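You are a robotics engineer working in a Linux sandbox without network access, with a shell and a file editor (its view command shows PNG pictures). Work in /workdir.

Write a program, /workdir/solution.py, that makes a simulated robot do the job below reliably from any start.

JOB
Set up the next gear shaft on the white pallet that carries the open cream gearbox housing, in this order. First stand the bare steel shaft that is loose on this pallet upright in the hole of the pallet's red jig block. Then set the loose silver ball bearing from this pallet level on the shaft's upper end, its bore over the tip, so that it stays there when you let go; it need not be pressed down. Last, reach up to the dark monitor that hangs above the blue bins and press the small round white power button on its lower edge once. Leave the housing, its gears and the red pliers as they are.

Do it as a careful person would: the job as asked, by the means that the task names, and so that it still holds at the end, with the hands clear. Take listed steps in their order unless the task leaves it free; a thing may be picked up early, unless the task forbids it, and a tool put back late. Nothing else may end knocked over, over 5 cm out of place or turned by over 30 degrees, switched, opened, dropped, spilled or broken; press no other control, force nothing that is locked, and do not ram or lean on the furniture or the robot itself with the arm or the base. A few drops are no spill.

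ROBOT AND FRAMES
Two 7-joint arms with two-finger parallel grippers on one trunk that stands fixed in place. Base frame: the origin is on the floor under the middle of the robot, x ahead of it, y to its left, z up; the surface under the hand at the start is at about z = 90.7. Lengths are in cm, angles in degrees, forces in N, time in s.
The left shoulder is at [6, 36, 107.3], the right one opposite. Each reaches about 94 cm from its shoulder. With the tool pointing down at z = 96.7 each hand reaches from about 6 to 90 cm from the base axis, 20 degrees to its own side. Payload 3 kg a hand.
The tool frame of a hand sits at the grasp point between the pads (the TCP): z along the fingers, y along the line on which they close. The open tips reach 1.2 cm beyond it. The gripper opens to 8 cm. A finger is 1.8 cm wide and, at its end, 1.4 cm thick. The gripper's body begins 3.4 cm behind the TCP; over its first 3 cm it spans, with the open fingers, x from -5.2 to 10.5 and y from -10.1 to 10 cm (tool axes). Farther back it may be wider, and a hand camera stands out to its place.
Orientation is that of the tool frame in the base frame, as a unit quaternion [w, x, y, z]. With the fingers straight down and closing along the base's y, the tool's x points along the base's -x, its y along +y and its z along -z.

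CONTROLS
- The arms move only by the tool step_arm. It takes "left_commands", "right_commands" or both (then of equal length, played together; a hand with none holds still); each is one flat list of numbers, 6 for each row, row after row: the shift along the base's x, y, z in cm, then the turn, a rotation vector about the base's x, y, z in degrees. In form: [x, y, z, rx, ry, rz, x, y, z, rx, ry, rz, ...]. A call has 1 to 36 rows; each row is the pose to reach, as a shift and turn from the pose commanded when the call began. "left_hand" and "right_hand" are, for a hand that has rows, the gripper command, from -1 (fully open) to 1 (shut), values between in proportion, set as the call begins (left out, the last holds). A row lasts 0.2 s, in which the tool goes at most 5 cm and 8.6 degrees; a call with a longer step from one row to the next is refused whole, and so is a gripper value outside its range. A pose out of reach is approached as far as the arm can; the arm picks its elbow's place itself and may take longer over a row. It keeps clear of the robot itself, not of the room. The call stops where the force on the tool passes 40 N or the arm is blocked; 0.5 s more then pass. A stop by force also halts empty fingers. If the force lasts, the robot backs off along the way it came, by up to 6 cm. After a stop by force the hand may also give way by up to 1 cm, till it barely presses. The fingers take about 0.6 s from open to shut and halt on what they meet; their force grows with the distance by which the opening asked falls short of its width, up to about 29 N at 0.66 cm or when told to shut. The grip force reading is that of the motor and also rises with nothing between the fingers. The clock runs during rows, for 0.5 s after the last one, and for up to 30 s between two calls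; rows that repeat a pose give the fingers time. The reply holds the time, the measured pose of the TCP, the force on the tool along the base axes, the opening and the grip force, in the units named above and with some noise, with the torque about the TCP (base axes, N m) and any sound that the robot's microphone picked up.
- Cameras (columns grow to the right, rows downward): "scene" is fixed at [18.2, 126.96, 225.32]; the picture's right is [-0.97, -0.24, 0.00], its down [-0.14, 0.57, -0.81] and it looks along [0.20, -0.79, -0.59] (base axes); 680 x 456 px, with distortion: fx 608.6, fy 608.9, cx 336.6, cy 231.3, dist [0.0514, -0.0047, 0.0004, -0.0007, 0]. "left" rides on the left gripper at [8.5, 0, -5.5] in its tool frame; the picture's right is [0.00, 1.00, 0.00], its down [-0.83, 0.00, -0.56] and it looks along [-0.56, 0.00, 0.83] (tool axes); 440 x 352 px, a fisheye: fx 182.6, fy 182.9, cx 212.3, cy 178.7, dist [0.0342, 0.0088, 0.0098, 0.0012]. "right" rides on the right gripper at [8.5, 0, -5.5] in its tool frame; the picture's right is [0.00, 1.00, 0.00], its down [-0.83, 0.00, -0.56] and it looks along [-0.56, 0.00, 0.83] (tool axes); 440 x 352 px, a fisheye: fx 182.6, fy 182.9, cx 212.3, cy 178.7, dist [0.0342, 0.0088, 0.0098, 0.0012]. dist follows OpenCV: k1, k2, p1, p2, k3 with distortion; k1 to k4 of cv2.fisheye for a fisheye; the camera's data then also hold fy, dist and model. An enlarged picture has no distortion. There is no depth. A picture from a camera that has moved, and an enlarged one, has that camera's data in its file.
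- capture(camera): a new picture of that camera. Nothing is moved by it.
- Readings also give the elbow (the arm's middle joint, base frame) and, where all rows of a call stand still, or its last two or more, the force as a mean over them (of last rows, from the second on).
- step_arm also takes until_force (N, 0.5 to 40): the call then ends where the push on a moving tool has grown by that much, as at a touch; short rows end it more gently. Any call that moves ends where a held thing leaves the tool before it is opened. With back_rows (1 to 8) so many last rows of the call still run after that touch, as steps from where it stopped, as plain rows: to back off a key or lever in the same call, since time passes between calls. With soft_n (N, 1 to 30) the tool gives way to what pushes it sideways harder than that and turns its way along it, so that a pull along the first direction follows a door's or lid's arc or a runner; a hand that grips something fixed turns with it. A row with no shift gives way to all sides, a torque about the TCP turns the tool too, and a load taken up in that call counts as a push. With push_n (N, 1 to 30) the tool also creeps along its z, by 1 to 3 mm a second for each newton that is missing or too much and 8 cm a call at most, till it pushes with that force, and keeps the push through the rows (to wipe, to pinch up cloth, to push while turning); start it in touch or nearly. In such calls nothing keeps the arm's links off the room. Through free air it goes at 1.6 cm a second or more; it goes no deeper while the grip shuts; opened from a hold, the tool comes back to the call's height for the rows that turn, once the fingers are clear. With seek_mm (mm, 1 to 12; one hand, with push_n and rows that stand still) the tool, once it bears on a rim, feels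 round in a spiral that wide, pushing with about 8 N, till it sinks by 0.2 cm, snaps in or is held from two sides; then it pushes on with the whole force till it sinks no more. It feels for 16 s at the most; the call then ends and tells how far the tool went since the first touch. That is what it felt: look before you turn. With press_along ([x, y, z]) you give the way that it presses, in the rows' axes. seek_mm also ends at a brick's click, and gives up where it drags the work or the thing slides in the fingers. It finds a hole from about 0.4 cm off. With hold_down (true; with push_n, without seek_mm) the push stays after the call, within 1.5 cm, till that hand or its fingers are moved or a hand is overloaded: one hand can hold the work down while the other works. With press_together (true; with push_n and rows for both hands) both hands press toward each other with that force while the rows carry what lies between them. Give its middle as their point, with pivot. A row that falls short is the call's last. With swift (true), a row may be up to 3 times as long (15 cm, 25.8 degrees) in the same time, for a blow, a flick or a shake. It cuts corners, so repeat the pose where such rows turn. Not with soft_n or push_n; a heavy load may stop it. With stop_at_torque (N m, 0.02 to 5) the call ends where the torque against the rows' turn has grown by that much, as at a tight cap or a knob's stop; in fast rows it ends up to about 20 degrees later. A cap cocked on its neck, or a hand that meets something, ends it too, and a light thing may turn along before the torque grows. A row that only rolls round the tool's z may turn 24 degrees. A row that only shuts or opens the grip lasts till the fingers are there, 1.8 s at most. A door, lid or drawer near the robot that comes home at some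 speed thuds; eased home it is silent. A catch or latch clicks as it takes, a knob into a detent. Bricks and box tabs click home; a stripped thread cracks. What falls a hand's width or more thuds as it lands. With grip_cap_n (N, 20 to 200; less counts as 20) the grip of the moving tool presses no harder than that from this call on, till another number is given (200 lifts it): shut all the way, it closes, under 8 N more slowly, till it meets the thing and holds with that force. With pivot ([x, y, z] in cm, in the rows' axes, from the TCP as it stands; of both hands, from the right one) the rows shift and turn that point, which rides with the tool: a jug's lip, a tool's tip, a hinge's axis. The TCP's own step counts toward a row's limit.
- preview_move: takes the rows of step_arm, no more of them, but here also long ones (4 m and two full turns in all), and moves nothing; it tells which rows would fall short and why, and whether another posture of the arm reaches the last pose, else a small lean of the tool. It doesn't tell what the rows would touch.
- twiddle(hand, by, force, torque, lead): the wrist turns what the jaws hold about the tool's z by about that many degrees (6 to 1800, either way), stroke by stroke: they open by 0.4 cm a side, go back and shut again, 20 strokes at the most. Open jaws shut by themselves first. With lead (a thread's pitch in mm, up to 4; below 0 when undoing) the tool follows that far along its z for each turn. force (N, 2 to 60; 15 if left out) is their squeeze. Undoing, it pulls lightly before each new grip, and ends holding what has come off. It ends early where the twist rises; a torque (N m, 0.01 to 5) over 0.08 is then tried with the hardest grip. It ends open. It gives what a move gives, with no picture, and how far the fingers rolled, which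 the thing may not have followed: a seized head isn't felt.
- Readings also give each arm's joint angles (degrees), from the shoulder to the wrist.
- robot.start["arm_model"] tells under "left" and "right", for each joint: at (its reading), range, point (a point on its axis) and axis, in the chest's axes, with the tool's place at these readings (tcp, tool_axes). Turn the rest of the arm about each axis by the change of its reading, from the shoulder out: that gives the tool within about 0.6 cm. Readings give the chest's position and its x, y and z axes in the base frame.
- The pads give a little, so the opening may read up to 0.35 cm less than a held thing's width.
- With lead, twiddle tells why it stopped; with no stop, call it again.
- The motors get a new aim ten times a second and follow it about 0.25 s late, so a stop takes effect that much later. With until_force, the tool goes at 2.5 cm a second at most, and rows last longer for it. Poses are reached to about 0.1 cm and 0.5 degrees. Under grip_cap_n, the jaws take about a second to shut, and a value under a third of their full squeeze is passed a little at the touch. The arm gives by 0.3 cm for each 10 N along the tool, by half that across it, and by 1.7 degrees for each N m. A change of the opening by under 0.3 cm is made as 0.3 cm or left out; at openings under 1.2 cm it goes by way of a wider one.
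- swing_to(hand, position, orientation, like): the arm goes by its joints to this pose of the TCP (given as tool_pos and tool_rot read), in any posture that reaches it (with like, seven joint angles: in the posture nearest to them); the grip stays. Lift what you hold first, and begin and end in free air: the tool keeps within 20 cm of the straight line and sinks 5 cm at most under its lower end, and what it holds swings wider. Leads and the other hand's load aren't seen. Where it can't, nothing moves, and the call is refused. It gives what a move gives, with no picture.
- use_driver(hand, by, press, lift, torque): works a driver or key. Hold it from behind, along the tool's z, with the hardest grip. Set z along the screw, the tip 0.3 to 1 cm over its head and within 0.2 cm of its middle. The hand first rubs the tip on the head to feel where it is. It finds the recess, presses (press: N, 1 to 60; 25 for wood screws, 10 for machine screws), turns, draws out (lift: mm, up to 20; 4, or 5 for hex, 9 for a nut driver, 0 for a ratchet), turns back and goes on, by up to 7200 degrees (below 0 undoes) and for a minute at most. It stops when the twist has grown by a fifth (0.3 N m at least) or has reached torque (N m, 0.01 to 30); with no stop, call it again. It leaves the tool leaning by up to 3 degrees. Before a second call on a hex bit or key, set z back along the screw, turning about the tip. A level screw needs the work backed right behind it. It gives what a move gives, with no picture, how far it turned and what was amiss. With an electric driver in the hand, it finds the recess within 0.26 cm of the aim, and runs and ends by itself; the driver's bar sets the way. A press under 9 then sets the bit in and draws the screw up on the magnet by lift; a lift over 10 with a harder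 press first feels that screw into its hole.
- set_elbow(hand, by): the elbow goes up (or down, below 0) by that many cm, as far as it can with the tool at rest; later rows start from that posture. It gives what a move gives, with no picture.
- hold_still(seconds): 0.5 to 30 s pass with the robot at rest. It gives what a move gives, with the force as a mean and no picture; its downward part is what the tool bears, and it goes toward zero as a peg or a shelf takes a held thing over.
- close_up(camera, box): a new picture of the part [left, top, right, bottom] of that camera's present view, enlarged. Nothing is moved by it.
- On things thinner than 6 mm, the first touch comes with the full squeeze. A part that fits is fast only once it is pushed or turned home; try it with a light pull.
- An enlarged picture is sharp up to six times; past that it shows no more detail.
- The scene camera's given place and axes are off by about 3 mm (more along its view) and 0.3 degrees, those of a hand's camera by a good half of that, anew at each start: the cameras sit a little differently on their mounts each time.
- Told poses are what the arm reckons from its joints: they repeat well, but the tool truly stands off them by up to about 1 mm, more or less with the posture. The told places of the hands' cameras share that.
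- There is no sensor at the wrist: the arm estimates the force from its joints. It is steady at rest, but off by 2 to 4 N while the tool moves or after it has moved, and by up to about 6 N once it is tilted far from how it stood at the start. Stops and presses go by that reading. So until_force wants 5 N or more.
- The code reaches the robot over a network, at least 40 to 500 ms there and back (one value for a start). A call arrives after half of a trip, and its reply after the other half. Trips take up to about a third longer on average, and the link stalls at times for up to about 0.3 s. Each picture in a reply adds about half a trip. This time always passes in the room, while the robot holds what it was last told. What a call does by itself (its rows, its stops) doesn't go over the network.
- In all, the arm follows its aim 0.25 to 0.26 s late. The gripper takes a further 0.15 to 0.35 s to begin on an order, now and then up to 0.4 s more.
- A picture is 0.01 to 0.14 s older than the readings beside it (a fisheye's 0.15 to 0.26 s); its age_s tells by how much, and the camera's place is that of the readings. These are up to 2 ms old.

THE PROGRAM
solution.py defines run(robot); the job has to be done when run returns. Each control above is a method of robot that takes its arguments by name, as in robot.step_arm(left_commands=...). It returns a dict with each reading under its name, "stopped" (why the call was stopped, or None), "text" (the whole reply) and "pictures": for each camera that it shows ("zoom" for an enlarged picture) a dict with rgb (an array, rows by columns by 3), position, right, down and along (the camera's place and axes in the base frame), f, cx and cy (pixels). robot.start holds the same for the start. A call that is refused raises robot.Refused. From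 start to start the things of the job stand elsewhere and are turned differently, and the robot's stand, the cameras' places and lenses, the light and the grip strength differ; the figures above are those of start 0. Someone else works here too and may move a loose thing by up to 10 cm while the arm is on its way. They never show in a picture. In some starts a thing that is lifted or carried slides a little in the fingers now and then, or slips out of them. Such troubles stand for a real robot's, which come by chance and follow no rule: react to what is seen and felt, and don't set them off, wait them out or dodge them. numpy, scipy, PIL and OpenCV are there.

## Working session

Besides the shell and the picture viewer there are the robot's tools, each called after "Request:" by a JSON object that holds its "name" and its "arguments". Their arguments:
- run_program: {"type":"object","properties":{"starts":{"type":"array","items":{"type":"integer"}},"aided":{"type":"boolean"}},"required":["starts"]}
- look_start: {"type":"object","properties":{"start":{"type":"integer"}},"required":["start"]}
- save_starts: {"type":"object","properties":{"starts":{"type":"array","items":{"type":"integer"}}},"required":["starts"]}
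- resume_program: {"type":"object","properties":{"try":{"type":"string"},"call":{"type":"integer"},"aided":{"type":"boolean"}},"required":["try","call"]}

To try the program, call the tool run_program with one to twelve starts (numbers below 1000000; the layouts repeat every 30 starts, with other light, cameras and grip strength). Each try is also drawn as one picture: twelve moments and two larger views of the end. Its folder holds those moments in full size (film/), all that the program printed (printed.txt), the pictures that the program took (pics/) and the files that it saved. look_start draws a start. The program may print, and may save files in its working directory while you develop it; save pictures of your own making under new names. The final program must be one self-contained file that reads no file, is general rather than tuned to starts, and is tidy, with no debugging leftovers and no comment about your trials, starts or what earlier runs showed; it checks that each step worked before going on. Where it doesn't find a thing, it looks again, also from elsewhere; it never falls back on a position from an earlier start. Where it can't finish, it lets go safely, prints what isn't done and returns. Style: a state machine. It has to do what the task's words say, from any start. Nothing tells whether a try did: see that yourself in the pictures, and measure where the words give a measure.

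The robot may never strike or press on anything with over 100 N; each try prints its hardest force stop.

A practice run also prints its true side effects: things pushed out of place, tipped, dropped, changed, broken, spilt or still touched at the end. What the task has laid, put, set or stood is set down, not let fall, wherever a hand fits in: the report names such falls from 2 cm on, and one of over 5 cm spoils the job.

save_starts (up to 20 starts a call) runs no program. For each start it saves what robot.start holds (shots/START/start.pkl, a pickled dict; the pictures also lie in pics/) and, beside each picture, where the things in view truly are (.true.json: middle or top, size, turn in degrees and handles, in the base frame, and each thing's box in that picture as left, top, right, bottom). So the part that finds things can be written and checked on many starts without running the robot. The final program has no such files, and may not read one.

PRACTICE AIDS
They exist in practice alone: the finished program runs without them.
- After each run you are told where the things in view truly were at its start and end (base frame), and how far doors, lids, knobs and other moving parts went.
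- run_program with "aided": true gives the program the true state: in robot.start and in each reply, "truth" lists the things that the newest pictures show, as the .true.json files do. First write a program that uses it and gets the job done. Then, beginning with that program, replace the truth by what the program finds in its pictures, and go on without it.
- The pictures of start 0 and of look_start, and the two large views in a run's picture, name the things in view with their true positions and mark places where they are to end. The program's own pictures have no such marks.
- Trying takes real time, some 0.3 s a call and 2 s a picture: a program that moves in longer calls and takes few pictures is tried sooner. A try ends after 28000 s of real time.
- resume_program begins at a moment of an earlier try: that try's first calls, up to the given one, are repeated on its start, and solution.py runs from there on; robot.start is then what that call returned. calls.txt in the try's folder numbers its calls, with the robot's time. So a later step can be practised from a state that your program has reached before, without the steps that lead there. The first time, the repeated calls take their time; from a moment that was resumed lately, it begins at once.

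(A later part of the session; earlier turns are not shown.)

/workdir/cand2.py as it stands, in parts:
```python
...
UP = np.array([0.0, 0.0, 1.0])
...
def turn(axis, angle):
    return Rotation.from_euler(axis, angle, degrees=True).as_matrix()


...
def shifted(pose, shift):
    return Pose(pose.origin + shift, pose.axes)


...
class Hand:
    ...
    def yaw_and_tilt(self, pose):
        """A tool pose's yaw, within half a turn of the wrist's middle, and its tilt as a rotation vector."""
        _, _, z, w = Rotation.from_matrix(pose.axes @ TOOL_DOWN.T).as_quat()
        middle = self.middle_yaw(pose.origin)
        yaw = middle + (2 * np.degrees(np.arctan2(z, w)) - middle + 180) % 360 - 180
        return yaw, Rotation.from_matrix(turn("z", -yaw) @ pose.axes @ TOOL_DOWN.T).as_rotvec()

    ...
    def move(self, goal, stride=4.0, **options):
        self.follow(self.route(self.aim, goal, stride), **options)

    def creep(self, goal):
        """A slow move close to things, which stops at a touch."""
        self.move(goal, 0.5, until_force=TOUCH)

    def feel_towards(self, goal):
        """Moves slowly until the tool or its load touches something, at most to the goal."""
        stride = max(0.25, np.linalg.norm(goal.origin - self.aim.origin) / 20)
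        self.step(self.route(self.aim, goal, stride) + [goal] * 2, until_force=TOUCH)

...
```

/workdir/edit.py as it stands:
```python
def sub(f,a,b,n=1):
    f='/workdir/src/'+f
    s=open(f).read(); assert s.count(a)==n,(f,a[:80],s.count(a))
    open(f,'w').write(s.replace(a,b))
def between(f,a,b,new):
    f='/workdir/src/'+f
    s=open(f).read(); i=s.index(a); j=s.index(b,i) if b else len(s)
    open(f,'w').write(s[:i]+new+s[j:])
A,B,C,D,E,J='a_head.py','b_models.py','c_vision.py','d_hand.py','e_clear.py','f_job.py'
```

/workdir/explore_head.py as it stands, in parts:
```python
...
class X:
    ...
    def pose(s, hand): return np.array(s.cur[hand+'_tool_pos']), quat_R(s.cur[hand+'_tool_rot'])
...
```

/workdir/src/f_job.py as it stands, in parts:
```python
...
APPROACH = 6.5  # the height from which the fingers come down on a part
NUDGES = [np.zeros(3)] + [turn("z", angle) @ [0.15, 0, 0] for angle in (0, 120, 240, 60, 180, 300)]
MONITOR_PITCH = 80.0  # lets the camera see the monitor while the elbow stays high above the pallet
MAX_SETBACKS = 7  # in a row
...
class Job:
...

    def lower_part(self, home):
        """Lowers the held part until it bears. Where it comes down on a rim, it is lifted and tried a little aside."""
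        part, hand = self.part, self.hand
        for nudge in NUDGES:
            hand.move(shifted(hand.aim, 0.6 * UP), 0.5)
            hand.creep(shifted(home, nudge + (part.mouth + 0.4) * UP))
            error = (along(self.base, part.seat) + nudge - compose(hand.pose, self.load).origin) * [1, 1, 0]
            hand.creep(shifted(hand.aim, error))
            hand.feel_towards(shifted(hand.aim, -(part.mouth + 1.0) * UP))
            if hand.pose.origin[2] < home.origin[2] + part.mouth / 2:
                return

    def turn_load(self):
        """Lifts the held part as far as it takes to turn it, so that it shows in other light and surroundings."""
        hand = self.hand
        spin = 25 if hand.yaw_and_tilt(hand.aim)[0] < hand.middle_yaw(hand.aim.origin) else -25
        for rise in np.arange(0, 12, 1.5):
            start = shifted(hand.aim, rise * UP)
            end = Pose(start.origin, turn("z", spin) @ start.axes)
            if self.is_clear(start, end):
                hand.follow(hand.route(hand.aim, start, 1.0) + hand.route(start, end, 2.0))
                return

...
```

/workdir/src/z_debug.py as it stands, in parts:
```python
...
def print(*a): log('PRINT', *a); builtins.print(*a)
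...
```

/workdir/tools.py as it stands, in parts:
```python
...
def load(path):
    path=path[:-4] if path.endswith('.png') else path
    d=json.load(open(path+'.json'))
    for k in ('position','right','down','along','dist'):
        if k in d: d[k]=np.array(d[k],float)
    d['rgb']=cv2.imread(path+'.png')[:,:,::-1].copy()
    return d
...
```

```bash
cd /workdir && cat src/a_head.py src/d_hand.py
```

```text
"""Stand the steel shaft in the red jig, set the bearing on its tip, press the monitor's power button.

Things are found by fitting edge models of the parts to enlarged hand-camera pictures.
Lengths are in cm, angles in degrees and forces in N; places are in the robot's base frame.
"""
import itertools
from collections import namedtuple
from enum import Enum

import cv2
import numpy as np
from scipy import ndimage
from scipy.spatial import cKDTree
from scipy.spatial.transform import Rotation

UP = np.array([0.0, 0.0, 1.0])

# The work station. These only tell where to look first; every place that is acted on is measured.
WORK_AREA = np.array([46.0, -1.0, 92.0])
MONITOR_FROM_PALLET = np.array([30.0, 0.0, 55.0])

# The parts. A profile lists radius and height.
SHAFT_PROFILE = [(0.69, 0.0), (0.69, 2.8), (0.965, 3.08), (0.965, 4.47), (1.375, 4.471), (1.445, 4.54), (1.445, 8.415),
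                 (1.375, 8.485), (0.965, 8.486), (0.965, 9.86), (0.69, 10.22), (0.69, 10.72), (0.635, 10.78)]
SHAFT_LENGTH = 10.78
SHAFT_WIDTH = 2.89
SHAFT_SEAT = 9.89  # the height on the shaft at which the bearing comes to rest
BEARING_PROFILE = [(1.0, 1.34), (1.06, 1.4), (1.31, 1.4), (1.36, 1.31), (1.97, 1.3), (2.05, 1.4), (2.26, 1.4), (2.35, 1.31)]
BEARING_WIDTH = 4.7
BEARING_HEIGHT = 1.4
JIG_SIZE = (9.3, 8.2, 3.7)
HOLE_RADIUS = 0.84
HOLE_DEPTH = 2.9
PALLET_SIZE = (38.2, 35.0)
PALLET_CHAMFER = 3.6
HOUSING_HEIGHT = 7.8
BUTTON_RADIUS = 0.6


# ---------------------------------------------------------------- geometry

Pose = namedtuple("Pose", "origin axes")  # the columns of axes are the thing's own x, y and z


def unit(v):
    return v / np.linalg.norm(v, axis=-1, keepdims=True)


def turn(axis, angle):
    return Rotation.from_euler(axis, angle, degrees=True).as_matrix()


def azimuth(v):
    return float(np.degrees(np.arctan2(v[1], v[0])))


def angle_between(a, b):
    return float(np.degrees(np.arccos(np.clip(unit(a) @ unit(b), -1, 1))))


def angle_off(a, b):
    """The angle of the turn that takes one pose's axes into another's."""
    return float(np.degrees(Rotation.from_matrix(a.axes @ b.axes.T).magnitude()))


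def flat_distance(a, b):
    return float(np.linalg.norm((a - b)[:2]))


def upright(origin, yaw=0.0):
    return Pose(np.array(origin, float), turn("z", yaw))


def to_world(pose, points):
    return np.asarray(points, float) @ pose.axes.T + pose.origin


def to_local(pose, points):
    return (np.asarray(points, float) - pose.origin) @ pose.axes


def along(pose, height):
    """The point at this height on a thing's own axis."""
    return pose.origin + height * pose.axes[:, 2]


def lean(pose):
    return angle_between(pose.axes[:, 2], UP)


def aligning(start, end):
    """The smallest rotation that takes one direction into another."""
    return Rotation.from_rotvec(unit(np.cross(start, end) + 1e-12) * np.radians(angle_between(start, end))).as_matrix()


def meeting_point(starts, directions):
    """The point nearest to all of these lines, and how far the farthest passes from it."""
    across = np.eye(3) - directions[:, :, None] * directions[:, None, :]
    point = np.linalg.solve(across.sum(0), np.einsum("nij,nj->i", across, starts))
    return point, np.linalg.norm(np.cross(point - starts, directions), axis=1).max()


def shifted(pose, shift):
    return Pose(pose.origin + shift, pose.axes)


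def compose(outer, inner):
    return Pose(to_world(outer, inner.origin), outer.axes @ inner.axes)


def relative(outer, pose):
    return Pose(to_local(outer, pose.origin), outer.axes.T @ pose.axes)


# ---------------------------------------------------------------- the arms

TOOL_DOWN = np.diag([-1.0, 1.0, -1.0])
FINGER_TIP = 1.2  # how far the fingers reach beyond the TCP
FULL_OPENING = 8.0
FULL_STRETCH = 70.0  # from the shoulder to the wrist
WRIST_RANGE = 145.0  # the yaw that the wrist gives to either side of its middle
TOUCH = 7.0  # the force that counts as a touch


class Setback(Exception):
    """A step did not work out; the text says how."""


def tool_pose(position, yaw=0.0, pitch=0.0):
    """Fingers down with the camera looking along the yaw; the pitch raises the fingers in that direction."""
    return Pose(np.array(position, float), turn("z", yaw) @ turn("y", -pitch) @ TOOL_DOWN)


class Hand:
    """One arm with its gripper and its camera."""

    def __init__(self, robot, side):
        self.robot, self.side = robot, side
        self.outward = 1.0 if side == "left" else -1.0
        self.shoulder = np.array(robot.start["chest position"]) + [6.0, 36.0 * self.outward, 0.0]
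        self.rest = tool_pose(self.shoulder + [38.0, 2.0 * self.outward, 14.0])
        self.note(robot.start)
        self.aim = self.pose  # the pose that the arm was last told; it rests a hair off it
        self.first_joints = list(self.joints)
        self.lens = robot.start["pictures"][side]
        self.camera = relative(self.pose, camera_pose(self.lens))
        self.mount = np.zeros(6)
        self.calibrated = False

    def note(self, reply):
        """Takes over the readings of a reply."""
        w, x, y, z = reply[self.side + "_tool_rot"]
        self.pose = Pose(np.array(reply[self.side + "_tool_pos"], float), Rotation.from_quat([x, y, z, w]).as_matrix())
        self.opening = reply[self.side + "_opening"]
        self.joints = reply[self.side + "_joint angles"]
        self.stopped = reply["stopped"]

    def stretch(self, pose):
        """How far the wrist has to be from the shoulder for this pose."""
        x, y, z = to_local(pose, self.shoulder)
        return float(np.hypot(np.hypot(x, y) - 8.8, z + 21.0))

    def middle_yaw(self, point):
        """The yaw at which the wrist is in the middle of its range when the tool is at this point."""
        return azimuth(point - self.shoulder) - 45.0 * self.outward

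    def yaw_and_tilt(self, pose):
        """A tool pose's yaw, within half a turn of the wrist's middle, and its tilt as a rotation vector."""
        _, _, z, w = Rotation.from_matrix(pose.axes @ TOOL_DOWN.T).as_quat()
        middle = self.middle_yaw(pose.origin)
        yaw = middle + (2 * np.degrees(np.arctan2(z, w)) - middle + 180) % 360 - 180
        return yaw, Rotation.from_matrix(turn("z", -yaw) @ pose.axes @ TOOL_DOWN.T).as_rotvec()

    def twist(self, pose):
        """How far this pose turns the wrist from its middle."""
        return abs(self.yaw_and_tilt(pose)[0] - self.middle_yaw(pose.origin))

    def reaches(self, pose):
        return self.stretch(pose) <= FULL_STRETCH and self.twist(pose) <= WRIST_RANGE

    def route(self, start, goal, stride):
        """Poses from start to goal, a row apart, that turn the wrist the way its range allows."""
        (yaw, tilt), (last_yaw, last_tilt) = self.yaw_and_tilt(start), self.yaw_and_tilt(goal)
        swing = abs(last_yaw - yaw) + np.degrees(np.linalg.norm(last_tilt - tilt))
        count = int(np.ceil(max(np.linalg.norm(goal.origin - start.origin) / stride, swing / 7.0, 1e-3)))
        return [Pose(start.origin + share * (goal.origin - start.origin),
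                     turn("z", yaw + share * (last_yaw - yaw))
                     @ Rotation.from_rotvec(tilt + share * (last_tilt - tilt)).as_matrix() @ TOOL_DOWN)
                for share in np.arange(1, count + 1) / count]

    def step(self, poses, **options):
        """One call with a row for each pose."""
        turns = Rotation.from_matrix([pose.axes @ self.aim.axes.T for pose in poses]).as_rotvec(degrees=True)
        rows = np.hstack([[pose.origin - self.aim.origin for pose in poses], turns])
        self.note(self.robot.step_arm(**{self.side + "_commands": rows.ravel().tolist()}, **options))
        goal, now = poses[-1], self.pose
        self.aim = Pose(np.where(np.abs(goal.origin - now.origin) < 0.14, goal.origin, now.origin),
                        goal.axes if angle_off(goal, now) < 0.8 else now.axes)

    def miss(self, pose):
        """How far the tool is from a pose; three degrees count as a centimetre."""
        return max(np.linalg.norm(pose.origin - self.pose.origin), angle_off(pose, self.pose) / 3)

    def follow(self, poses, **options):
        """Goes through the poses and comes to rest at the last."""
        poses = poses + poses[-1:] * 2
        for first in range(0, len(poses), 24):
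            leg = poses[first:first + 24]
            self.step(leg, **options)
            if self.stopped or self.miss(leg[-1]) > 0.5:
                raise Setback(f"the {self.side} hand fell short: {self.stopped or 'out of reach'}")

    def move(self, goal, stride=4.0, **options):
        self.follow(self.route(self.aim, goal, stride), **options)

    def creep(self, goal):
        """A slow move close to things, which stops at a touch."""
        self.move(goal, 0.5, until_force=TOUCH)

    def feel_towards(self, goal):
        """Moves slowly until the tool or its load touches something, at most to the goal."""
        stride = max(0.25, np.linalg.norm(goal.origin - self.aim.origin) / 20)
        self.step(self.route(self.aim, goal, stride) + [goal] * 2, until_force=TOUCH)

    def resume_first_posture(self):
        """Swings the arm into the posture most like its first one that has the tool where it is."""
        x, y, z, w = Rotation.from_matrix(self.aim.axes).as_quat().tolist()
        self.note(self.robot.swing_to(hand=self.side, position=self.aim.origin.tolist(), orientation=[w, x, y, z],
                                      like=self.first_joints))
        self.aim = self.pose

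    def settle(self, **options):
        """Gives the fingers time to come to rest."""
        self.step([self.aim] * 7, **options)

    def set_opening(self, opening):
        self.settle(**{self.side + "_hand": 1.0 - 2.0 * opening / FULL_OPENING})

    def viewpoint(self, target, yaw, distance, slant, pitch=0.0):
        """A pose in reach from which the camera sees the target at this distance and slant from the vertical."""
        axes = tool_pose(target, yaw, pitch).axes
        pose = Pose(target + distance * (turn("z", yaw) @ turn("y", -slant) @ UP) - axes @ self.camera.origin, axes)
        while self.stretch(pose) > FULL_STRETCH - 1.0:
            pose = shifted(pose, 0.5 * unit((self.shoulder - pose.origin) * [1, 1, 0]))
        return pose

    def look(self, target, radius):
        """An enlarged picture of the ball of this radius round the target."""
        x, y, z = sight = to_local(compose(self.pose, self.camera), target)
        off_axis = min(np.arctan2(np.hypot(x, y), z), 1.3)
        distorted = off_axis * (1 + np.dot(self.lens["dist"], off_axis ** np.array([2, 4, 6, 8])))
        middle = np.array([self.lens["cx"], self.lens["cy"]]) + self.lens["f"] * distorted * unit(sight[:2] + 1e-9)
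        half = int(np.clip(self.lens["f"] * np.arctan2(radius, np.linalg.norm(sight)), 30, 115))
        left, top = np.clip(middle - half, 0, np.array(self.lens["rgb"].shape[1::-1]) - 2 * half).astype(int).tolist()
        reply = self.robot.close_up(camera=self.side, box=[left, top, left + 2 * half, top + 2 * half])
        return View(reply["pictures"]["zoom"], self.mount)
```

```bash
cd /workdir && cat src/b_models.py src/c_vision.py
```

```text
# ---------------------------------------------------------------- edge models
# A model gives, for an eye placed in the thing's own frame, rows of [point, direction] on its visible edges.

EDGE_SPACING = 0.15


def segment(start, end, spacing=EDGE_SPACING):
    start, end = np.array(start, float), np.array(end, float)
    count = max(1, int(np.linalg.norm(end - start) / spacing))
    points = start + np.outer((np.arange(count) + 0.5) / count, end - start)
    return np.hstack([points, np.tile(unit(end - start), (count, 1))])


def polygon(corners, height, spacing=EDGE_SPACING):
    corners = [(x, y, height) for x, y in corners]
    return np.vstack([segment(a, b, spacing) for a, b in zip(corners, corners[1:] + corners[:1])])


def circle(radius, height, spacing=EDGE_SPACING):
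    angles = np.linspace(0, 2 * np.pi, int(2 * np.pi * radius / spacing), endpoint=False)
    cos, sin, zero = np.cos(angles), np.sin(angles), np.zeros_like(angles)
    return np.column_stack([radius * cos, radius * sin, zero + height, -sin, cos, zero])


def flanks(radius, low, high, eye):
    """The two outlines of a cylinder."""
    spread = np.arccos(min(1.0, radius / max(np.hypot(eye[0], eye[1]), 1e-6)))
    angles = np.arctan2(eye[1], eye[0]) + np.array([-spread, spread])
    feet = radius * np.column_stack([np.cos(angles), np.sin(angles)])
    return np.vstack([segment([*foot, low], [*foot, high]) for foot in feet])


def unhidden(edges, eye, solid):
    """The edges whose line of sight does not pass through the solid, which is a test of radius and height."""
    steps = np.geomspace(0.04, 12.0, 32)[:, None, None]
    probes = edges[:, :3] + steps * unit(eye - edges[:, :3])
    return edges[~solid(np.hypot(probes[..., 0], probes[..., 1]), probes[..., 2]).any(axis=0)]


SHAFT_RIMS = np.vstack([circle(radius, height) for radius, height in SHAFT_PROFILE])
BEARING_RIMS = np.vstack([circle(radius, height, 0.2) for radius, height in BEARING_PROFILE + [(2.35, 0.09)]])


def shaft_edges(eye):
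    """The shaft; its origin is the middle of its foot."""
    radii, heights = zip(*SHAFT_PROFILE)
    sides = [flanks(radius, low, high, eye)
             for (radius, low), (next_radius, high) in zip(SHAFT_PROFILE, SHAFT_PROFILE[1:]) if radius == next_radius]
    return unhidden(np.vstack([SHAFT_RIMS, *sides]), eye,
                    lambda radius, height: radius < np.interp(height, heights, radii, left=0, right=0) - 0.005)


def seated_shaft_edges(eye):
    """What shows of the shaft while its foot is in the jig."""
    edges = shaft_edges(eye)
    return edges[edges[:, 2] > HOLE_DEPTH]


def bearing_edges(eye):
    """The bearing; its origin is the middle of its lower face."""
    radii, heights = zip(*BEARING_PROFILE)
    edges = np.vstack([BEARING_RIMS, flanks(BEARING_WIDTH / 2, 0.09, BEARING_HEIGHT - 0.09, eye)])
    return unhidden(edges, eye, lambda radius, height: (height > 0.1) & (radius < radii[-1] - 0.005)
                    & (height < np.interp(radius, radii, heights, left=0) - 0.01))


JIG_OUTLINE = polygon(np.array([(1, 1), (-1, 1), (-1, -1), (1, -1)]) * JIG_SIZE[:2] / 2, -0.08, 0.3)
JIG_HOLE = circle(HOLE_RADIUS, -0.05, 0.08)


def jig_edges(eye):
    """The jig's top; its origin is the middle of the hole's mouth."""
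    return np.vstack([JIG_OUTLINE, JIG_HOLE])


def filled_jig_edges(eye):
    """The jig's top while the shaft hides its hole."""
    return JIG_OUTLINE


HOUSING_EDGES = np.vstack([
    polygon([(4.3, -10.5), (5.3, -8.5), (6.7, -8.5), (6.7, 4.8), (5.3, 4.8), (5.3, 9.3), (4.6, 10.5), (3.4, 11.05),
             (-3.4, 11.05), (-4.6, 10.5), (-5.3, 9.3), (-5.3, 4.8), (-6.7, 4.8), (-6.7, -8.5), (-5.3, -8.5),
             (-4.3, -10.5), (-3.2, -11.05), (3.2, -11.05)], 0, 0.5),
    polygon([(3, -8.4), (3, 8.3), (-3, 8.3), (-3, -8.4)], 0, 0.5),
    *[segment([side * 6.7, y + offset, 0], [side * 9.1, y + offset, 0], 0.3)
      for side, y in ((1, -5.3), (-1, 1.3)) for offset in (-0.7, 0.7)]])


def housing_edges(eye):
    """The housing's rim and the two shaft ends that stick out of it; its origin is the middle of the rim."""
    return HOUSING_EDGES


def pallet_edges(eye):
    """The pallet's top; its origin is the middle of it."""
    x, y = np.array(PALLET_SIZE) / 2
    half = [(x, PALLET_CHAMFER - y), (x, y - PALLET_CHAMFER), (x - PALLET_CHAMFER, y), (PALLET_CHAMFER - x, y)]
    return polygon(half + [(-a, -b) for a, b in half], 0, 0.6)


BUTTON_RIM = circle(BUTTON_RADIUS, -0.02, 0.05)
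BEZEL_LINES = np.vstack([segment([-4, y, z], [4, y, z], 0.25) for y, z in ((0.95, -0.2), (-0.85, -0.35))])
FACING_ROBOT = np.array([[0.0, 0.0, -1.0], [-1.0, 0.0, 0.0], [0.0, 1.0, 0.0]])


def button_edges(eye):
    """The power button on the monitor's lower bezel; its origin is the middle of its face, and its z points out."""
    return np.vstack([BUTTON_RIM, BEZEL_LINES])


# ---------------------------------------------------------------- pictures and model fitting

class View:
    """An enlarged hand-camera picture. The mount is the camera's shift and turn off its told pose."""

    def __init__(self, picture, mount):
        self.rgb = np.asarray(picture["rgb"], np.float32)
        self.smooth = cv2.GaussianBlur(self.rgb, (0, 0), 0.8)
        self.focal = float(picture["f"])
        self.centre = np.array([picture["cx"], picture["cy"]], float)
        self.told = camera_pose(picture)
        self.remount(mount)

    def remount(self, mount):
        self.camera = compose(self.told, Pose(mount[:3], Rotation.from_rotvec(mount[3:]).as_matrix()))

    def project(self, points):
        local = to_local(self.camera, points)
        return self.centre + self.focal * local[..., :2] / np.maximum(local[..., 2:], 1.0)

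    def shows(self, pixels, border=2):
        return ((pixels >= border) & (pixels < np.array(self.rgb.shape[1::-1]) - border)).all(axis=-1)

    def pixels_per_cm(self, point):
        return self.focal / max(to_local(self.camera, point)[2], 1.0)

    def plan(self, centre, reach, step):
        """The level plane round the centre as seen from above; rows run along x, columns along y."""
        places = centre + square_grid(reach, step)
        return sample(self.smooth, self.project(places), cv2.BORDER_CONSTANT), places

    def edges(self, model, pose):
        """The points of the model's edges, their pixels and the edges' normals there."""
        edges = model(to_local(pose, self.camera.origin))
        points = to_world(pose, edges[:, :3])
        pixels = self.project(points)
        tangents = self.project(points + 0.01 * edges[:, 3:] @ pose.axes.T) - pixels
        return points, pixels, unit(np.column_stack([-tangents[:, 1], tangents[:, 0]]) + 1e-9)

    def grain(self, blur):
        """For each pixel the doubled angle of its edge, as a vector whose length saturates with the contrast."""
        gx, gy = (cv2.Sobel(self.smooth, cv2.CV_32F, *order, scale=1 / 8) for order in ((1, 0), (0, 1)))
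        tensor = np.dstack([(gx * gx - gy * gy).mean(2), (2 * gx * gy).mean(2), (gx * gx + gy * gy).mean(2)])
        tensor = cv2.GaussianBlur(tensor, (0, 0), max(0.8, blur))
        return tensor[..., :2] / (tensor[..., 2:] + 3 * np.percentile(tensor[..., 2], 30) + 2.0)

    def edge_strength(self, pixels, normals, offsets):
        """From 0 to 1, how clearly an edge crosses each normal at each of the evenly spaced offsets."""
        tangents = np.column_stack([normals[:, 1], -normals[:, 0]])
        lines = pixels[:, None] + offsets[:, None] * normals[:, None]
        colours = np.mean([sample(self.smooth, lines + side * tangents[:, None]) for side in (-3, -1.5, 0, 1.5, 3)], 0)
        spacing = offsets[1] - offsets[0]
        slope = np.sqrt((np.gradient(colours, spacing, axis=1) ** 2).mean(2))
        crest = np.maximum(slope - ndimage.gaussian_filter1d(slope, 2.0 / spacing, axis=1), 0)
        peaks = crest / (ndimage.maximum_filter1d(crest, int(3 / spacing) | 1, axis=1) + 1e-6)
        return self.shows(pixels)[:, None] * peaks ** 2 * crest ** 2 / (crest ** 2 + 0.5)


def camera_pose(picture):
    return Pose(np.array(picture["position"], float), np.column_stack([picture[k] for k in ("right", "down", "along")]))


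def square_grid(reach, step):
    count = np.ceil(reach / step - 1e-6)
    ticks = np.arange(-count, count + 1) * step
    return np.stack(np.meshgrid(ticks, ticks, [0.0], indexing="ij"), axis=-1)[:, :, 0]


def sample(image, pixels, border=cv2.BORDER_REPLICATE):
    return cv2.remap(image, pixels.astype(np.float32), None, cv2.INTER_LINEAR, borderMode=border)


def scan(view, model, plane, reach, orientations, step=0.2):
    """Poses on a square of the plane's x and y at which the model's edges agree with the picture, best first."""
    grain = view.grain(0.35 * step * view.pixels_per_cm(plane.origin))
    half = min(reach, 12 * step)
    shifts = square_grid(half, step).reshape(-1, 3) @ plane.axes.T
    found = []
    for tile in to_world(plane, square_grid(reach - half, 2 * half).reshape(-1, 3)):
        for axes in orientations:
            points, pixels, normals = view.edges(model, Pose(tile, axes))
            if not view.shows(pixels).any():
                continue
            pick = slice(None, None, 1 + len(points) // 160)
            nx, ny = normals[pick].T
            seen = sample(grain, view.project(shifts[:, None] + points[pick]), cv2.BORDER_CONSTANT)
            score = (seen[..., 0] * (nx * nx - ny * ny) + seen[..., 1] * 2 * nx * ny).mean(1)
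            found.append((score.max(), Pose(tile + shifts[score.argmax()], axes)))
    return [pose for _, pose in sorted(found, key=lambda entry: -entry[0])]


Fit = namedtuple("Fit", "pose support mount")
Freedom = namedtuple("Freedom", "shift rise tilt spin")  # how far a fit may take a pose from its guess

ON_PALLET = Freedom(1.0, 0.1, 0.3, 3.0)
RESTING = Freedom(1.0, 1.0, 0.1, 15.0)
STANDING = Freedom(1.0, 0.3, 3.0, 3.0)
FREE = Freedom(1.0, 1.0, 15.0, 15.0)
MOUNT_FREEDOM = np.array([0.25] * 3 + [np.radians(0.25)] * 3)


def fit(views, model, guess, freedom, slack=0.3, mount=None):
    """Pulls the model's edges onto those of the pictures, from up to about the slack away.

    With a mount given, the camera's mount is fitted too. The support is the share of the model that lies on edges.
    """
    spread = np.array([freedom.shift] * 2 + [freedom.rise] + list(np.radians([freedom.tilt] * 2 + [freedom.spin])))
    stiffness = np.concatenate([spread, MOUNT_FREEDOM if mount is not None else np.full(6, 1e-6)]) ** -2.0
    pose, drift = guess, np.concatenate([np.zeros(6), np.zeros(6) if mount is None else mount])
    for share in (1.0, 0.6, 0.35, 0.2, 0.1, 0.0, 0.0):
        terms = [edge_terms(view, model, pose, share * slack) for view in views]
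        change = np.zeros(12)
        for _ in range(5):
            matrix, pull = np.diag(stiffness), -stiffness * drift
            for jacobian, offsets, strength, width in terms:
                near = strength * np.exp(-0.5 * ((offsets - (jacobian @ change)[:, None]) / width) ** 2)
                mass = near.sum(1) * (offsets[1] - offsets[0])
                target = near @ offsets / (near.sum(1) + 1e-9)
                weight = mass / (mass + 0.15) / (2.0 * width) ** 2
                matrix = matrix + jacobian.T @ (jacobian * weight[:, None])
                pull = pull + jacobian.T @ (weight * target)
            change = np.linalg.solve(matrix, pull)
        drift += change
        pose = Pose(pose.origin + change[:3], Rotation.from_rotvec(change[3:6]).as_matrix() @ pose.axes)
        if mount is not None:
            mount = drift[6:].copy()
            for view in views:
                view.remount(mount)
    return Fit(pose, float(np.mean([support(view, model, pose) for view in views])), mount)


def edge_terms(view, model, pose, slack):
    """How each edge point moves along its normal with the pose and the mount, and the edges that lie near it."""
    points, pixels, normals = view.edges(model, pose)
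    width = max(1.2, slack * view.pixels_per_cm(points.mean(0)))
    offsets = np.arange(-2.5 * width - 3, 2.5 * width + 3.01, 0.5 if width < 4 else 1.0)
    local = np.maximum(to_local(view.camera, points), [-np.inf, -np.inf, 1.0])
    gain = np.column_stack([normals, -(normals * local[:, :2]).sum(1) / local[:, 2]]) * view.focal / local[:, 2:]
    world_gain = gain @ view.camera.axes.T
    jacobian = np.hstack([world_gain, np.cross(points - pose.origin, world_gain), -gain, np.cross(gain, local)])
    return jacobian, offsets, view.edge_strength(pixels, normals, offsets), width


def support(view, model, pose):
    """From 0 to 1, how well the model's edges lie on those of the picture."""
    points, pixels, normals = view.edges(model, pose)
    tolerance = max(0.7, 0.04 * view.pixels_per_cm(points.mean(0)))
    offsets = np.arange(-8, 8.01, 0.5)
    return float(view.edge_strength(pixels, normals, offsets)[:, np.abs(offsets) <= tolerance].max(1).mean())


def best(fits):
    return max(fits, key=lambda found: found.support, default=Fit(None, 0.0, None))


def best_fit(views, model, guesses, freedom, slack=0.3):
    return best(fit(views, model, guess, freedom, slack) for guess in guesses)


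def close_fit(view, model, guess):
    """The best of a coarse fit, a fine one and one that tilts last, since rims close together are easily mixed up."""
    untilted = fit([view], model, guess, RESTING, 0.2).pose
    return best(fit([view], model, start, FREE, slack) for start, slack in ((guess, 0.2), (guess, 0.07), (untilted, 0.07)))


def colour_patches(view, centre, reach, test, thickness):
    """Middle and yaw of the long side of each patch of a colour on the level plane round the centre, largest first."""
    step = 0.25
    image, places = view.plan(centre, reach, step)
    kernel = np.ones((int(thickness / step),) * 2, np.uint8)
    mask = cv2.morphologyEx(test(*np.moveaxis(image, 2, 0)).astype(np.uint8), cv2.MORPH_CLOSE, np.ones((3, 3), np.uint8))
    labels, count = ndimage.label(cv2.morphologyEx(mask, cv2.MORPH_OPEN, kernel))
    patches = []
    for points in sorted((places[labels == label + 1] for label in range(count)), key=len, reverse=True)[:4]:
        middle, sides, yaw = cv2.minAreaRect(points[:, :2].astype(np.float32))
        patches.append((np.append(middle, centre[2]), yaw + (90 if sides[1] > sides[0] else 0)))
    return patches


def is_teal(red, green, blue):
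    return (green > 1.4 * red + 8) & (blue > 1.2 * red) & (green > 0.7 * blue)


def is_red(red, green, blue):
    return (red > 1.35 * green + 10) & (red > 1.2 * blue + 10)


def yawed(*yaws):
    return [turn("z", yaw) for yaw in yaws]


def spot_housing(view):
    """The open housing, told from other gearboxes by the row of teal gears that shows inside its rim."""
    guesses = [guess for middle, yaw in colour_patches(view, WORK_AREA + (HOUSING_HEIGHT + 2) * UP, 40, is_teal, 1.2)
               for guess in scan(view, housing_edges, upright(middle - 2 * UP), 3.5,
                                 yawed(*[yaw + side + off for side in (90, 270) for off in (-3, 0, 3)]), 0.3)[:3]]
    return best_fit([view], housing_edges, guesses, STANDING)


def spot_pallet(view, housing):
    yaw = (azimuth(housing.axes[:, 0]) + 90) % 180 - 90
    guesses = scan(view, pallet_edges, upright(housing.origin - HOUSING_HEIGHT * UP), 14, yawed(yaw), 0.3)
    return best_fit([view], pallet_edges, guesses[:3], STANDING)


def spot_jig(view, pallet, model):
    guesses = [guess for middle, yaw in colour_patches(view, along(pallet, JIG_SIZE[2]), 24, is_red, 2.5)
               for guess in scan(view, model, upright(middle), 2.4,
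                                 yawed(*[yaw + side + off for side in (0, 90) for off in range(-12, 13, 3)]))[:3]]
    return best_fit([view], model, [guess for guess in guesses if on_pallet(pallet, guess.origin)], ON_PALLET)


def spot_button(view, expected):
    orientations = [axes @ FACING_ROBOT for axes in yawed(-24, -12, 0, 12, 24)]
    guesses = scan(view, button_edges, Pose(expected, FACING_ROBOT), 16, orientations, 0.12)
    return best_fit([view], button_edges, guesses[:8], FREE, 0.2)


def screen_glow(view, button):
    """How bright the screen above the button is, measured against the bezel beside it."""
    screen = square_grid(3.5, 0.25) + [0, 6, -0.3]
    bezel = square_grid(3.5, 0.25) * [1, 0.12, 0] + [0, 0, -0.2]
    screen, bezel = (np.median(sample(view.smooth, view.project(to_world(button, patch)))) for patch in (screen, bezel))
    return float((screen + 10) / (bezel + 10))


def clutter_round(view, pallet, place, radius):
    """Points of the pallet, beyond this radius from the place, where the picture shows something other than bare top."""
    step = 0.1
    image, places = view.plan(np.append(place[:2], pallet.origin[2] + 0.5), radius + 4.0, step)
    contrast = cv2.morphologyEx(image, cv2.MORPH_GRADIENT, np.ones((3, 3), np.uint8)).max(2)
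    outside = np.linalg.norm((places - place)[..., :2], axis=-1) > radius
    in_sight = on_pallet(pallet, places, 0.6) & view.shows(view.project(places), 6)
    labels, _ = ndimage.label((contrast > 24) & outside & in_sight)
    large = [label + 1 for label, (rows, columns) in enumerate(ndimage.find_objects(labels))
             if np.hypot(rows.stop - rows.start, columns.stop - columns.start) * step > 1.6]
    return places[np.isin(labels, large)]


def on_pallet(pallet, points, border=0.0):
    return (np.abs(to_local(pallet, points)[..., :2]) < np.array(PALLET_SIZE) / 2 - border).all(axis=-1)
```

```bash
cd /workdir && cat src/e_clear.py; sed -n 245,262p src/f_job.py; cat insert_tail.py; cat src/z_debug.py
```

```text
# ---------------------------------------------------------------- keeping clear
# A block is the lowest and the highest corner of a box in a thing's own frame.

HAND_BLOCKS = [([-2, -10.1, -5], [2, 10.1, -3.4]), ([-3.1, -10.1, -11], [3.1, 10.1, -5]),  # body
               ([-5.2, -2, -8], [-2.9, 2, -4.3]), ([7.3, -1.6, -7.7], [10.7, 1.6, -4.6]),  # fittings and camera
               ([3, -0.6, -10], [7.3, 0.6, -6.5])]
FINGER_BLOCKS = [([-0.9, 0, -1], [0.9, 1.4, FINGER_TIP]), ([-1.05, 0.6, -3.4], [1.05, 2.6, -1.6])]
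WRIST_BLOCKS = [([-4.5, -4.5, -17], [4.5, 4.5, -11]), ([-7, -7, -28], [7, 7, -17])]
HOUSING_BLOCKS = [([-5.5, -11.1, -7.8], [5.5, 11.1, 0]), ([-6.7, -8.5, -4], [6.7, 4.8, 0]),  # case
                  ([-5.1, -7.7, 0], [5.1, 3.7, 2.4]), ([-1.5, -3.4, 0], [1.5, 6, 4.7]),  # bearings and gears
                  ([6.7, -6.1, -0.8], [9.1, -4.5, 0.8]), ([-9.1, 0.5, -0.8], [-6.7, 2.1, 0.8])]  # shaft ends
STATION_BLOCKS = [([19.3, -90, -9], [40, 90, 1.4]), ([-25, -90, -9], [-19.3, 90, 1.4]),  # rails, in the pallet's frame
                  ([35, -90, -9], [60, 90, 90]), ([22, -30, 52], [40, 27, 90])]  # shelves and monitor
JIG_BLOCKS = [([-JIG_SIZE[0] / 2, -JIG_SIZE[1] / 2, -JIG_SIZE[2]], [JIG_SIZE[0] / 2, JIG_SIZE[1] / 2, 0])]
SHAFT_BLOCKS = [([-0.7, -0.7, 0], [0.7, 0.7, SHAFT_LENGTH]), ([-1.4, -1.4, 4.4], [1.4, 1.4, 8.5])]
BEARING_BLOCKS = [([-2.3, -2.3, 0], [2.3, 2.3, BEARING_HEIGHT])]


def skin(blocks, spacing):
    """Points all over the faces of the blocks."""
    points = []
    for low, high in blocks:
        ticks = [np.linspace(a, b, 1 + int(np.ceil((b - a) / spacing))) for a, b in zip(low, high)]
        grid = np.stack(np.meshgrid(*ticks), axis=-1).reshape(-1, 3)
        points.append(grid[(np.isclose(grid, low) | np.isclose(grid, high)).any(axis=1)])
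    return np.vstack(points)


HAND_SKIN = np.vstack([skin(HAND_BLOCKS, 1.3), skin(WRIST_BLOCKS, 3.0)])


def finger_skin(opening):
    finger = skin(FINGER_BLOCKS, 0.6) + [0, opening / 2, 0]
    return np.vstack([finger, finger * [1, -1, 1]])


def gaps(points, obstacles):
    """How far each point is from the obstacles, which are poses with their blocks; below 0 inside."""
    gap = np.inf
    for pose, blocks in obstacles:
        local = to_local(pose, points)
        for low, high in blocks:
            beyond = np.maximum(low - local, local - high)
            gap = np.minimum(gap, np.linalg.norm(np.maximum(beyond, 0), axis=-1) + np.minimum(beyond.max(axis=-1), 0))
    return gap


def clearance(points, obstacles):
    return gaps(points, obstacles).min()


        return State.PARK

    def park(self):
        """Takes the hand clear of the work."""
        self.leave_monitor()
        self.rest_hand()
        return State.END

    # ------------------------------------------------------------ looking

    def overviews(self):
        """Wide pictures of the pallet, each from another side."""
        for ahead, twist in ((6, 0), (6, 90), (6, -90), (-6, 0), (12, 0)):
            hand, target = self.hand, to_world(self.pallet, [ahead, 0, 0])
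            self.travel(hand.viewpoint(target, hand.middle_yaw(target) + twist, 30, 12))
            yield hand.look(target, 21)

    def jig_model(self):

DRAW = False
def _place(self):
    part, hand = self.part, self.hand
    self.look_at_load()
    for k in range(4):
        self.line_up()
        home = self.plan_placing()
        err = lambda: ((compose(hand.pose, self.load).origin - along(self.base, part.seat))[:2]).round(2)
        for mode in (0, 1):
            hand.creep(shifted(home, (part.mouth + 0.5) * UP)); e0 = err()
            if mode: hand.creep(shifted(hand.aim, np.append(-e0, 0)))
            e1 = err()
            hand.feel_towards(shifted(hand.aim, -0.4 * UP)); e2 = err()
            hand.feel_towards(shifted(hand.aim, -1.0 * UP))
            log('INS', k, mode, 'hole', self.base.origin, e0, e1, e2, 'STALL' if hand.stopped else 'in')
            hand.move(shifted(home, part.hover * UP), 1.0)
        self.turn_load()
        if k % 2 == 0: self.turn_load()
    self.line_up()
    for bias in ((.22, 0), (-.12, -.18)):
        keep = self.jig; self.jig = shifted(keep, np.append(bias, 0)); n = _n[0]
        home = self.plan_placing(); self.lower_part(home)
        log('HEX', bias, 'calls', _n[0] - n, 'z off %.2f' % (hand.pose.origin[2] - home.origin[2]))
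        self.jig = keep
        hand.move(shifted(hand.aim, (home.origin[2] + part.hover - hand.aim.origin[2]) * UP), 1.0)
    return State.END
Job.place_part = _place


# ---- dev only
import builtins, time as _time, traceback as _tb
_LOG = open('log.txt', 'w')
np.set_printoptions(precision=2, suppress=True, linewidth=200)
def log(*a): builtins.print(*a, file=_LOG, flush=True)
def print(*a): log('PRINT', *a); builtins.print(*a)
_truth = {}
def _tr(r):
    for t in r.get('truth', []) or []:
        if t['name'] in ('steel shaft', "near jig's hole", 'ball bearing', 'monitor power button'):
            new = (t.get('centre', t.get('top')), t.get('tilt'))
            if _truth.get(t['name']) != new: log('      TRUTH', t['name'], *new)
            _truth[t['name']] = new
_n = [0]
_note = Hand.note
def note(self, r):
    _note(self, r)
    y, t = self.yaw_and_tilt(self.pose)
    extra = [l for l in r['text'].split('\n') if not l.startswith(('left_', 'right_', 'chest', 'clock', 'left joints', 'right joints'))] if r is not self.robot.start else ''
    log('   ', _n[0], 't=%.1f' % r['clock'], self.side[0], self.pose.origin, 'yaw %.0f tilt %.1f' % (y, np.degrees(np.linalg.norm(t))), 'open', self.opening, 'F', r[self.side + '_contact_force'], 'elbow', np.round(r[self.side + '_elbow']).astype(int), 'q', np.round(r[self.side + '_joint angles']).astype(int), r['stopped'] or '', extra or '')
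Hand.note = note
_step = Hand.step
def step(self, *a, **k):
    _n[0] += 1; _step(self, *a, **k)
Hand.step = step
_depth = [0]; _pics = [0]
def _draw(views, model, f, tag):
    if f.pose is None: return
    ims = []
    for view in views:
        im = np.clip(view.rgb, 0, 255).astype(np.uint8)[:, :, ::-1].copy()
        for u, v in view.edges(model, f.pose)[1]:
            if abs(u) < 2000 and abs(v) < 2000: cv2.circle(im, (int(round(u * 16)), int(round(v * 16))), 8, (0, 255, 0), -1, cv2.LINE_AA, 4)
        ims.append(im)
    _pics[0] += 1
    cv2.imwrite('fit%02d_%s.jpg' % (_pics[0], model.__name__[:-6]), np.hstack(ims))
def _wrap(name):
    f0 = globals()[name]
    def f(views, model, *a, **k):
        _depth[0] += 1
        try: r = f0(views, model, *a, **k)
        finally: _depth[0] -= 1
        if not _depth[0]:
            if DRAW: _draw(views, model, r, name)
            log('      fit%02d' % _pics[0], model.__name__, len(views), None if r.pose is None else (r.pose.origin, 'lean %.1f' % lean(r.pose)), 'support %.2f' % r.support, [round(support(v, model, r.pose), 2) for v in views] if len(views) > 1 and r.pose is not None else '', '' if r.mount is None else (r.mount[:3], np.degrees(r.mount[3:])))
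        return r
    globals()[name] = f
DRAW = True
_wrap('fit'); _wrap('best_fit')
def _wrapm(name):
    f0 = getattr(Job, name)
    def f(self, *a, **k):
        log('STATE' if name in [s.value for s in State] else '  >', name, self.part and self.part.name); t = _time.process_time()
        r = f0(self, *a, **k)
        if isinstance(r, Pose): log('  <', name, r.origin, 'yaw %.0f' % self.hand.yaw_and_tilt(r)[0], 'tilt %.0f' % angle_between(r.axes[:, 2], -UP), 'load', None if self.load is None else (self.load.origin, self.load.axes[:, 2]), '%.1fs' % (_time.process_time() - t))
        return r
    setattr(Job, name, f)
for _m in [s.value for s in State if s.value] + ['calibrate', 'plan_grasp', 'measure_load', 'find_jig']: _wrapm(_m)
class _R:
    def __init__(s, r): s.r = r; s.start = r.start; s.Refused = r.Refused; _tr(r.start)
    def __getattr__(s, k): return getattr(s.r, k)
    def close_up(s, **k):
        _n[0] += 1; r = s.r.close_up(**k); log('   ', _n[0], 'look'); _tr(r); return r
def run(robot):
    try: Job(_R(robot)).run()
    except Exception:
        log(_tb.format_exc()); raise
```

```bash
cd /workdir && python3 - <<'P'
exec(open('edit.py').read())
sub(J,'''NUDGES = [np.zeros(3)] + [turn("z", angle) @ [0.15, 0, 0] for angle in (0, 120, 240, 60, 180, 300)]
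''','''NUDGES = [(-0.04, 0), (-0.17, 0), (0.09, 0), (-0.04, 0.12), (-0.04, -0.12), (-0.3, 0)]  # along the camera's view, and across
''')
between(J,'    def lower_part(self, home):','    def turn_load(self):','''    def lower_part(self, home):
        """Lowers the held part until it bears. Where it comes down on a rim, it is lifted and tried a little aside."""
        part, hand = self.part, self.hand
        heading = turn("z", hand.yaw_and_tilt(home)[0])
        for ahead, aside in NUDGES:
            goal = shifted(home, heading @ [ahead, aside, 0])
            hand.creep(shifted(goal, (part.mouth + 0.5) * UP))
            hand.feel_towards(shifted(goal, -0.6 * UP))
            if hand.pose.origin[2] < home.origin[2] + part.mouth / 2:
                return
            hand.move(shifted(hand.aim, 0.6 * UP), 0.5)

''')
P
awk 'length>125' src/[a-f]*.py; ls runs | tail -5; ls runs/038* | head -30; python3 - <<'P'
import json,glob
for f in sorted(glob.glob('/workdir/shots/2/pics/*.true.json'))[:3]:
    d=json.load(open(f)); 
    L=d if isinstance(d,list) else d.get('things',d)
    print(f)
    for t in L: print('  ',{k:v for k,v in t.items() if k!='box'})
P
```

```text
041_start101
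041_start108
041_start113
041_start115
041_start122
runs/038_start112:
calls.txt
film
film.png
pics
printed.txt
solution.py

runs/038_start113:
calls.txt
film
film.png
pics
printed.txt
solution.py

runs/038_start114:
calls.txt
film
film.png
pics
printed.txt
solution.py

runs/038_start115:
calls.txt
film
film.png
pics
printed.txt
/workdir/shots/2/pics/000_left.true.json
   {'name': 'steel shaft', 'centre': [49.6, -9.2, 97.4], 'size': [2.9, 2.9, 10.8], 'yaw': 145.0, 'tilt': 1, 'foot_top_z': [92.0, 102.8]}
   {'name': "near jig's hole", 'top': [57.8, -3.8, 92.8], 'size': [1.6, 1.6], 'yaw': 179.0}
   {'name': 'ball bearing', 'centre': [58.9, 7.5, 92.7], 'size': [4.7, 4.7, 1.4], 'yaw': -28.0, 'tilt': 0, 'foot_top_z': [92.0, 93.4]}
   {'name': "mouth of the shaft's upper journal", 'top': [49.7, -9.2, 101.9], 'size': [4.7, 4.7], 'yaw': 145.0}
   {'name': 'circlip', 'centre': [92.9, -39.2, 124.4], 'size': [2.4, 2.7, 0.1], 'yaw': 170.0, 'tilt': 0, 'foot_top_z': [124.3, 124.4]}
   {'name': 'circlip', 'centre': [92.8, -43.2, 124.4], 'size': [2.4, 2.7, 0.1], 'yaw': 100.0, 'tilt': 0, 'foot_top_z': [124.3, 124.4]}
   {'name': 'thumb screw', 'centre': [61.5, 59.3, 100.8], 'size': [1.8, 1.8, 3.4], 'yaw': 180.0, 'tilt': 0, 'foot_top_z': [99.0, 102.5]}
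   {'name': 'nut', 'centre': [89.8, -17.5, 124.7], 'size': [1.9, 1.6, 0.8], 'yaw': 142.0, 'tilt': 0, 'foot_top_z': [124.3, 125.1]}
   {'name': 'parts bin', 'centre': [94.4, -41.0, 129.4], 'size': [16.0, 10.2, 10.8], 'yaw': -180.0, 'tilt': 0, 'foot_top_z': [124.0, 134.8]}
   {'name': 'nut', 'centre': [89.8, -15.3, 124.7], 'size': [1.9, 1.6, 0.8], 'yaw': 119.0, 'tilt': 0, 'foot_top_z': [124.3, 125.1]}
   {'name': 'circlip', 'centre': [96.3, -39.2, 124.4], 'size': [2.4, 2.7, 0.1], 'yaw': 30.0, 'tilt': 0, 'foot_top_z': [124.3, 124.4]}
   {'name': 'nut', 'centre': [92.0, -17.7, 124.7], 'size': [1.9, 1.6, 0.8], 'yaw': 50.0, 'tilt': 0, 'foot_top_z': [124.3, 125.1]}
   {'name': 'nut', 'centre': [89.5, -13.2, 124.7], 'size': [1.9, 1.6, 0.8], 'yaw': 96.0, 'tilt': 0, 'foot_top_z': [124.3, 125.1]}
   {'name': 'circlip', 'centre': [96.4, -43.1, 124.4], 'size': [2.4, 2.7, 0.1], 'yaw': -40.0, 'tilt': 0, 'foot_top_z': [124.3, 124.4]}
   {'name': 'parts bin', 'centre': [91.9, -16.5, 129.4], 'size': [16.0, 10.2, 10.8], 'yaw': 180.0, 'tilt': 0, 'foot_top_z': [124.0, 134.8]}
   {'name': 'nut', 'centre': [92.1, -15.3, 124.7], 'size': [1.9, 1.6, 0.8], 'yaw': 27.0, 'tilt': 0, 'foot_top_z': [124.3, 125.1]}
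/workdir/shots/2/pics/000_right.true.json
   {'name': 'steel shaft', 'centre': [49.6, -9.2, 97.4], 'size': [2.9, 2.9, 10.8], 'yaw': 145.0, 'tilt': 1, 'foot_top_z': [92.0, 102.8]}
   {'name': "near jig's hole", 'top': [57.8, -3.8, 92.8], 'size': [1.6, 1.6], 'yaw': 179.0}
   {'name': 'ball bearing', 'centre': [58.9, 7.5, 92.7], 'size': [4.7, 4.7, 1.4], 'yaw': -28.0, 'tilt': 0, 'foot_top_z': [92.0, 93.4]}
   {'name': "mouth of the shaft's upper journal", 'top': [49.7, -9.2, 101.9], 'size': [4.7, 4.7], 'yaw': 145.0}
   {'name': 'circlip', 'centre': [92.9, -39.2, 124.4], 'size': [2.4, 2.7, 0.1], 'yaw': 170.0, 'tilt': 0, 'foot_top_z': [124.3, 124.4]}
   {'name': 'circlip', 'centre': [92.8, -43.2, 124.4], 'size': [2.4, 2.7, 0.1], 'yaw': 100.0, 'tilt': 0, 'foot_top_z': [124.3, 124.4]}
   {'name': 'thumb screw', 'centre': [61.5, 59.3, 100.8], 'size': [1.8, 1.8, 3.4], 'yaw': 180.0, 'tilt': 0, 'foot_top_z': [99.0, 102.5]}
   {'name': 'nut', 'centre': [89.8, -17.5, 124.7], 'size': [1.9, 1.6, 0.8], 'yaw': 142.0, 'tilt': 0, 'foot_top_z': [124.3, 125.1]}
   {'name': 'parts bin', 'centre': [94.4, -41.0, 129.4], 'size': [16.0, 10.2, 10.8], 'yaw': -180.0, 'tilt': 0, 'foot_top_z': [124.0, 134.8]}
   {'name': 'nut', 'centre': [89.8, -15.3, 124.7], 'size': [1.9, 1.6, 0.8], 'yaw': 119.0, 'tilt': 0, 'foot_top_z': [124.3, 125.1]}
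   {'name': 'circlip', 'centre': [96.3, -39.2, 124.4], 'size': [2.4, 2.7, 0.1], 'yaw': 30.0, 'tilt': 0, 'foot_top_z': [124.3, 124.4]}
   {'name': 'nut', 'centre': [92.0, -17.7, 124.7], 'size': [1.9, 1.6, 0.8], 'yaw': 50.0, 'tilt': 0, 'foot_top_z': [124.3, 125.1]}
   {'name': 'nut', 'centre': [89.5, -13.2, 124.7], 'size': [1.9, 1.6, 0.8], 'yaw': 96.0, 'tilt': 0, 'foot_top_z': [124.3, 125.1]}
   {'name': 'circlip', 'centre': [96.4, -43.1, 124.4], 'size': [2.4, 2.7, 0.1], 'yaw': -40.0, 'tilt': 0, 'foot_top_z': [124.3, 124.4]}
   {'name': 'parts bin', 'centre': [91.9, -16.5, 129.4], 'size': [16.0, 10.2, 10.8], 'yaw': 180.0, 'tilt': 0, 'foot_top_z': [124.0, 134.8]}
   {'name': 'nut', 'centre': [92.1, -15.3, 124.7], 'size': [1.9, 1.6, 0.8], 'yaw': 27.0, 'tilt': 0, 'foot_top_z': [124.3, 125.1]}
/workdir/shots/2/pics/000_scene.true.json
   {'name': 'steel shaft', 'centre': [49.6, -9.2, 97.4], 'size': [2.9, 2.9, 10.8], 'yaw': 145.0, 'tilt': 1, 'foot_top_z': [92.0, 102.8]}
   {'name': "near jig's hole", 'top': [57.8, -3.8, 92.8], 'size': [1.6, 1.6], 'yaw': 179.0}
   {'name': 'ball bearing', 'centre': [58.9, 7.5, 92.7], 'size': [4.7, 4.7, 1.4], 'yaw': -28.0, 'tilt': 0, 'foot_top_z': [92.0, 93.4]}
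   {'name': "mouth of the shaft's upper journal", 'top': [49.7, -9.2, 101.9], 'size': [4.7, 4.7], 'yaw': 145.0}
   {'name': 'circlip', 'centre': [92.9, -39.2, 124.4], 'size': [2.4, 2.7, 0.1], 'yaw': 170.0, 'tilt': 0, 'foot_top_z': [124.3, 124.4]}
   {'name': 'circlip', 'centre': [92.8, -43.2, 124.4], 'size': [2.4, 2.7, 0.1], 'yaw': 100.0, 'tilt': 0, 'foot_top_z': [124.3, 124.4]}
   {'name': 'thumb screw', 'centre': [61.5, 59.3, 100.8], 'size': [1.8, 1.8, 3.4], 'yaw': 180.0, 'tilt': 0, 'foot_top_z': [99.0, 102.5]}
   {'name': 'nut', 'centre': [89.8, -17.5, 124.7], 'size': [1.9, 1.6, 0.8], 'yaw': 142.0, 'tilt': 0, 'foot_top_z': [124.3, 125.1]}
   {'name': 'parts bin', 'centre': [94.4, -41.0, 129.4], 'size': [16.0, 10.2, 10.8], 'yaw': -180.0, 'tilt': 0, 'foot_top_z': [124.0, 134.8]}
   {'name': 'nut', 'centre': [89.8, -15.3, 124.7], 'size': [1.9, 1.6, 0.8], 'yaw': 119.0, 'tilt': 0, 'foot_top_z': [124.3, 125.1]}
   {'name': 'circlip', 'centre': [96.3, -39.2, 124.4], 'size': [2.4, 2.7, 0.1], 'yaw': 30.0, 'tilt': 0, 'foot_top_z': [124.3, 124.4]}
   {'name': 'nut', 'centre': [92.0, -17.7, 124.7], 'size': [1.9, 1.6, 0.8], 'yaw': 50.0, 'tilt': 0, 'foot_top_z': [124.3, 125.1]}
   {'name': 'nut', 'centre': [89.5, -13.2, 124.7], 'size': [1.9, 1.6, 0.8], 'yaw': 96.0, 'tilt': 0, 'foot_top_z': [124.3, 125.1]}
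   {'name': 'circlip', 'centre': [96.4, -43.1, 124.4], 'size': [2.4, 2.7, 0.1], 'yaw': -40.0, 'tilt': 0, 'foot_top_z': [124.3, 124.4]}
   {'name': 'parts bin', 'centre': [91.9, -16.5, 129.4], 'size': [16.0, 10.2, 10.8], 'yaw': 180.0, 'tilt': 0, 'foot_top_z': [124.0, 134.8]}
   {'name': 'nut', 'centre': [92.1, -15.3, 124.7], 'size': [1.9, 1.6, 0.8], 'yaw': 27.0, 'tilt': 0, 'foot_top_z': [124.3, 125.1]}
```

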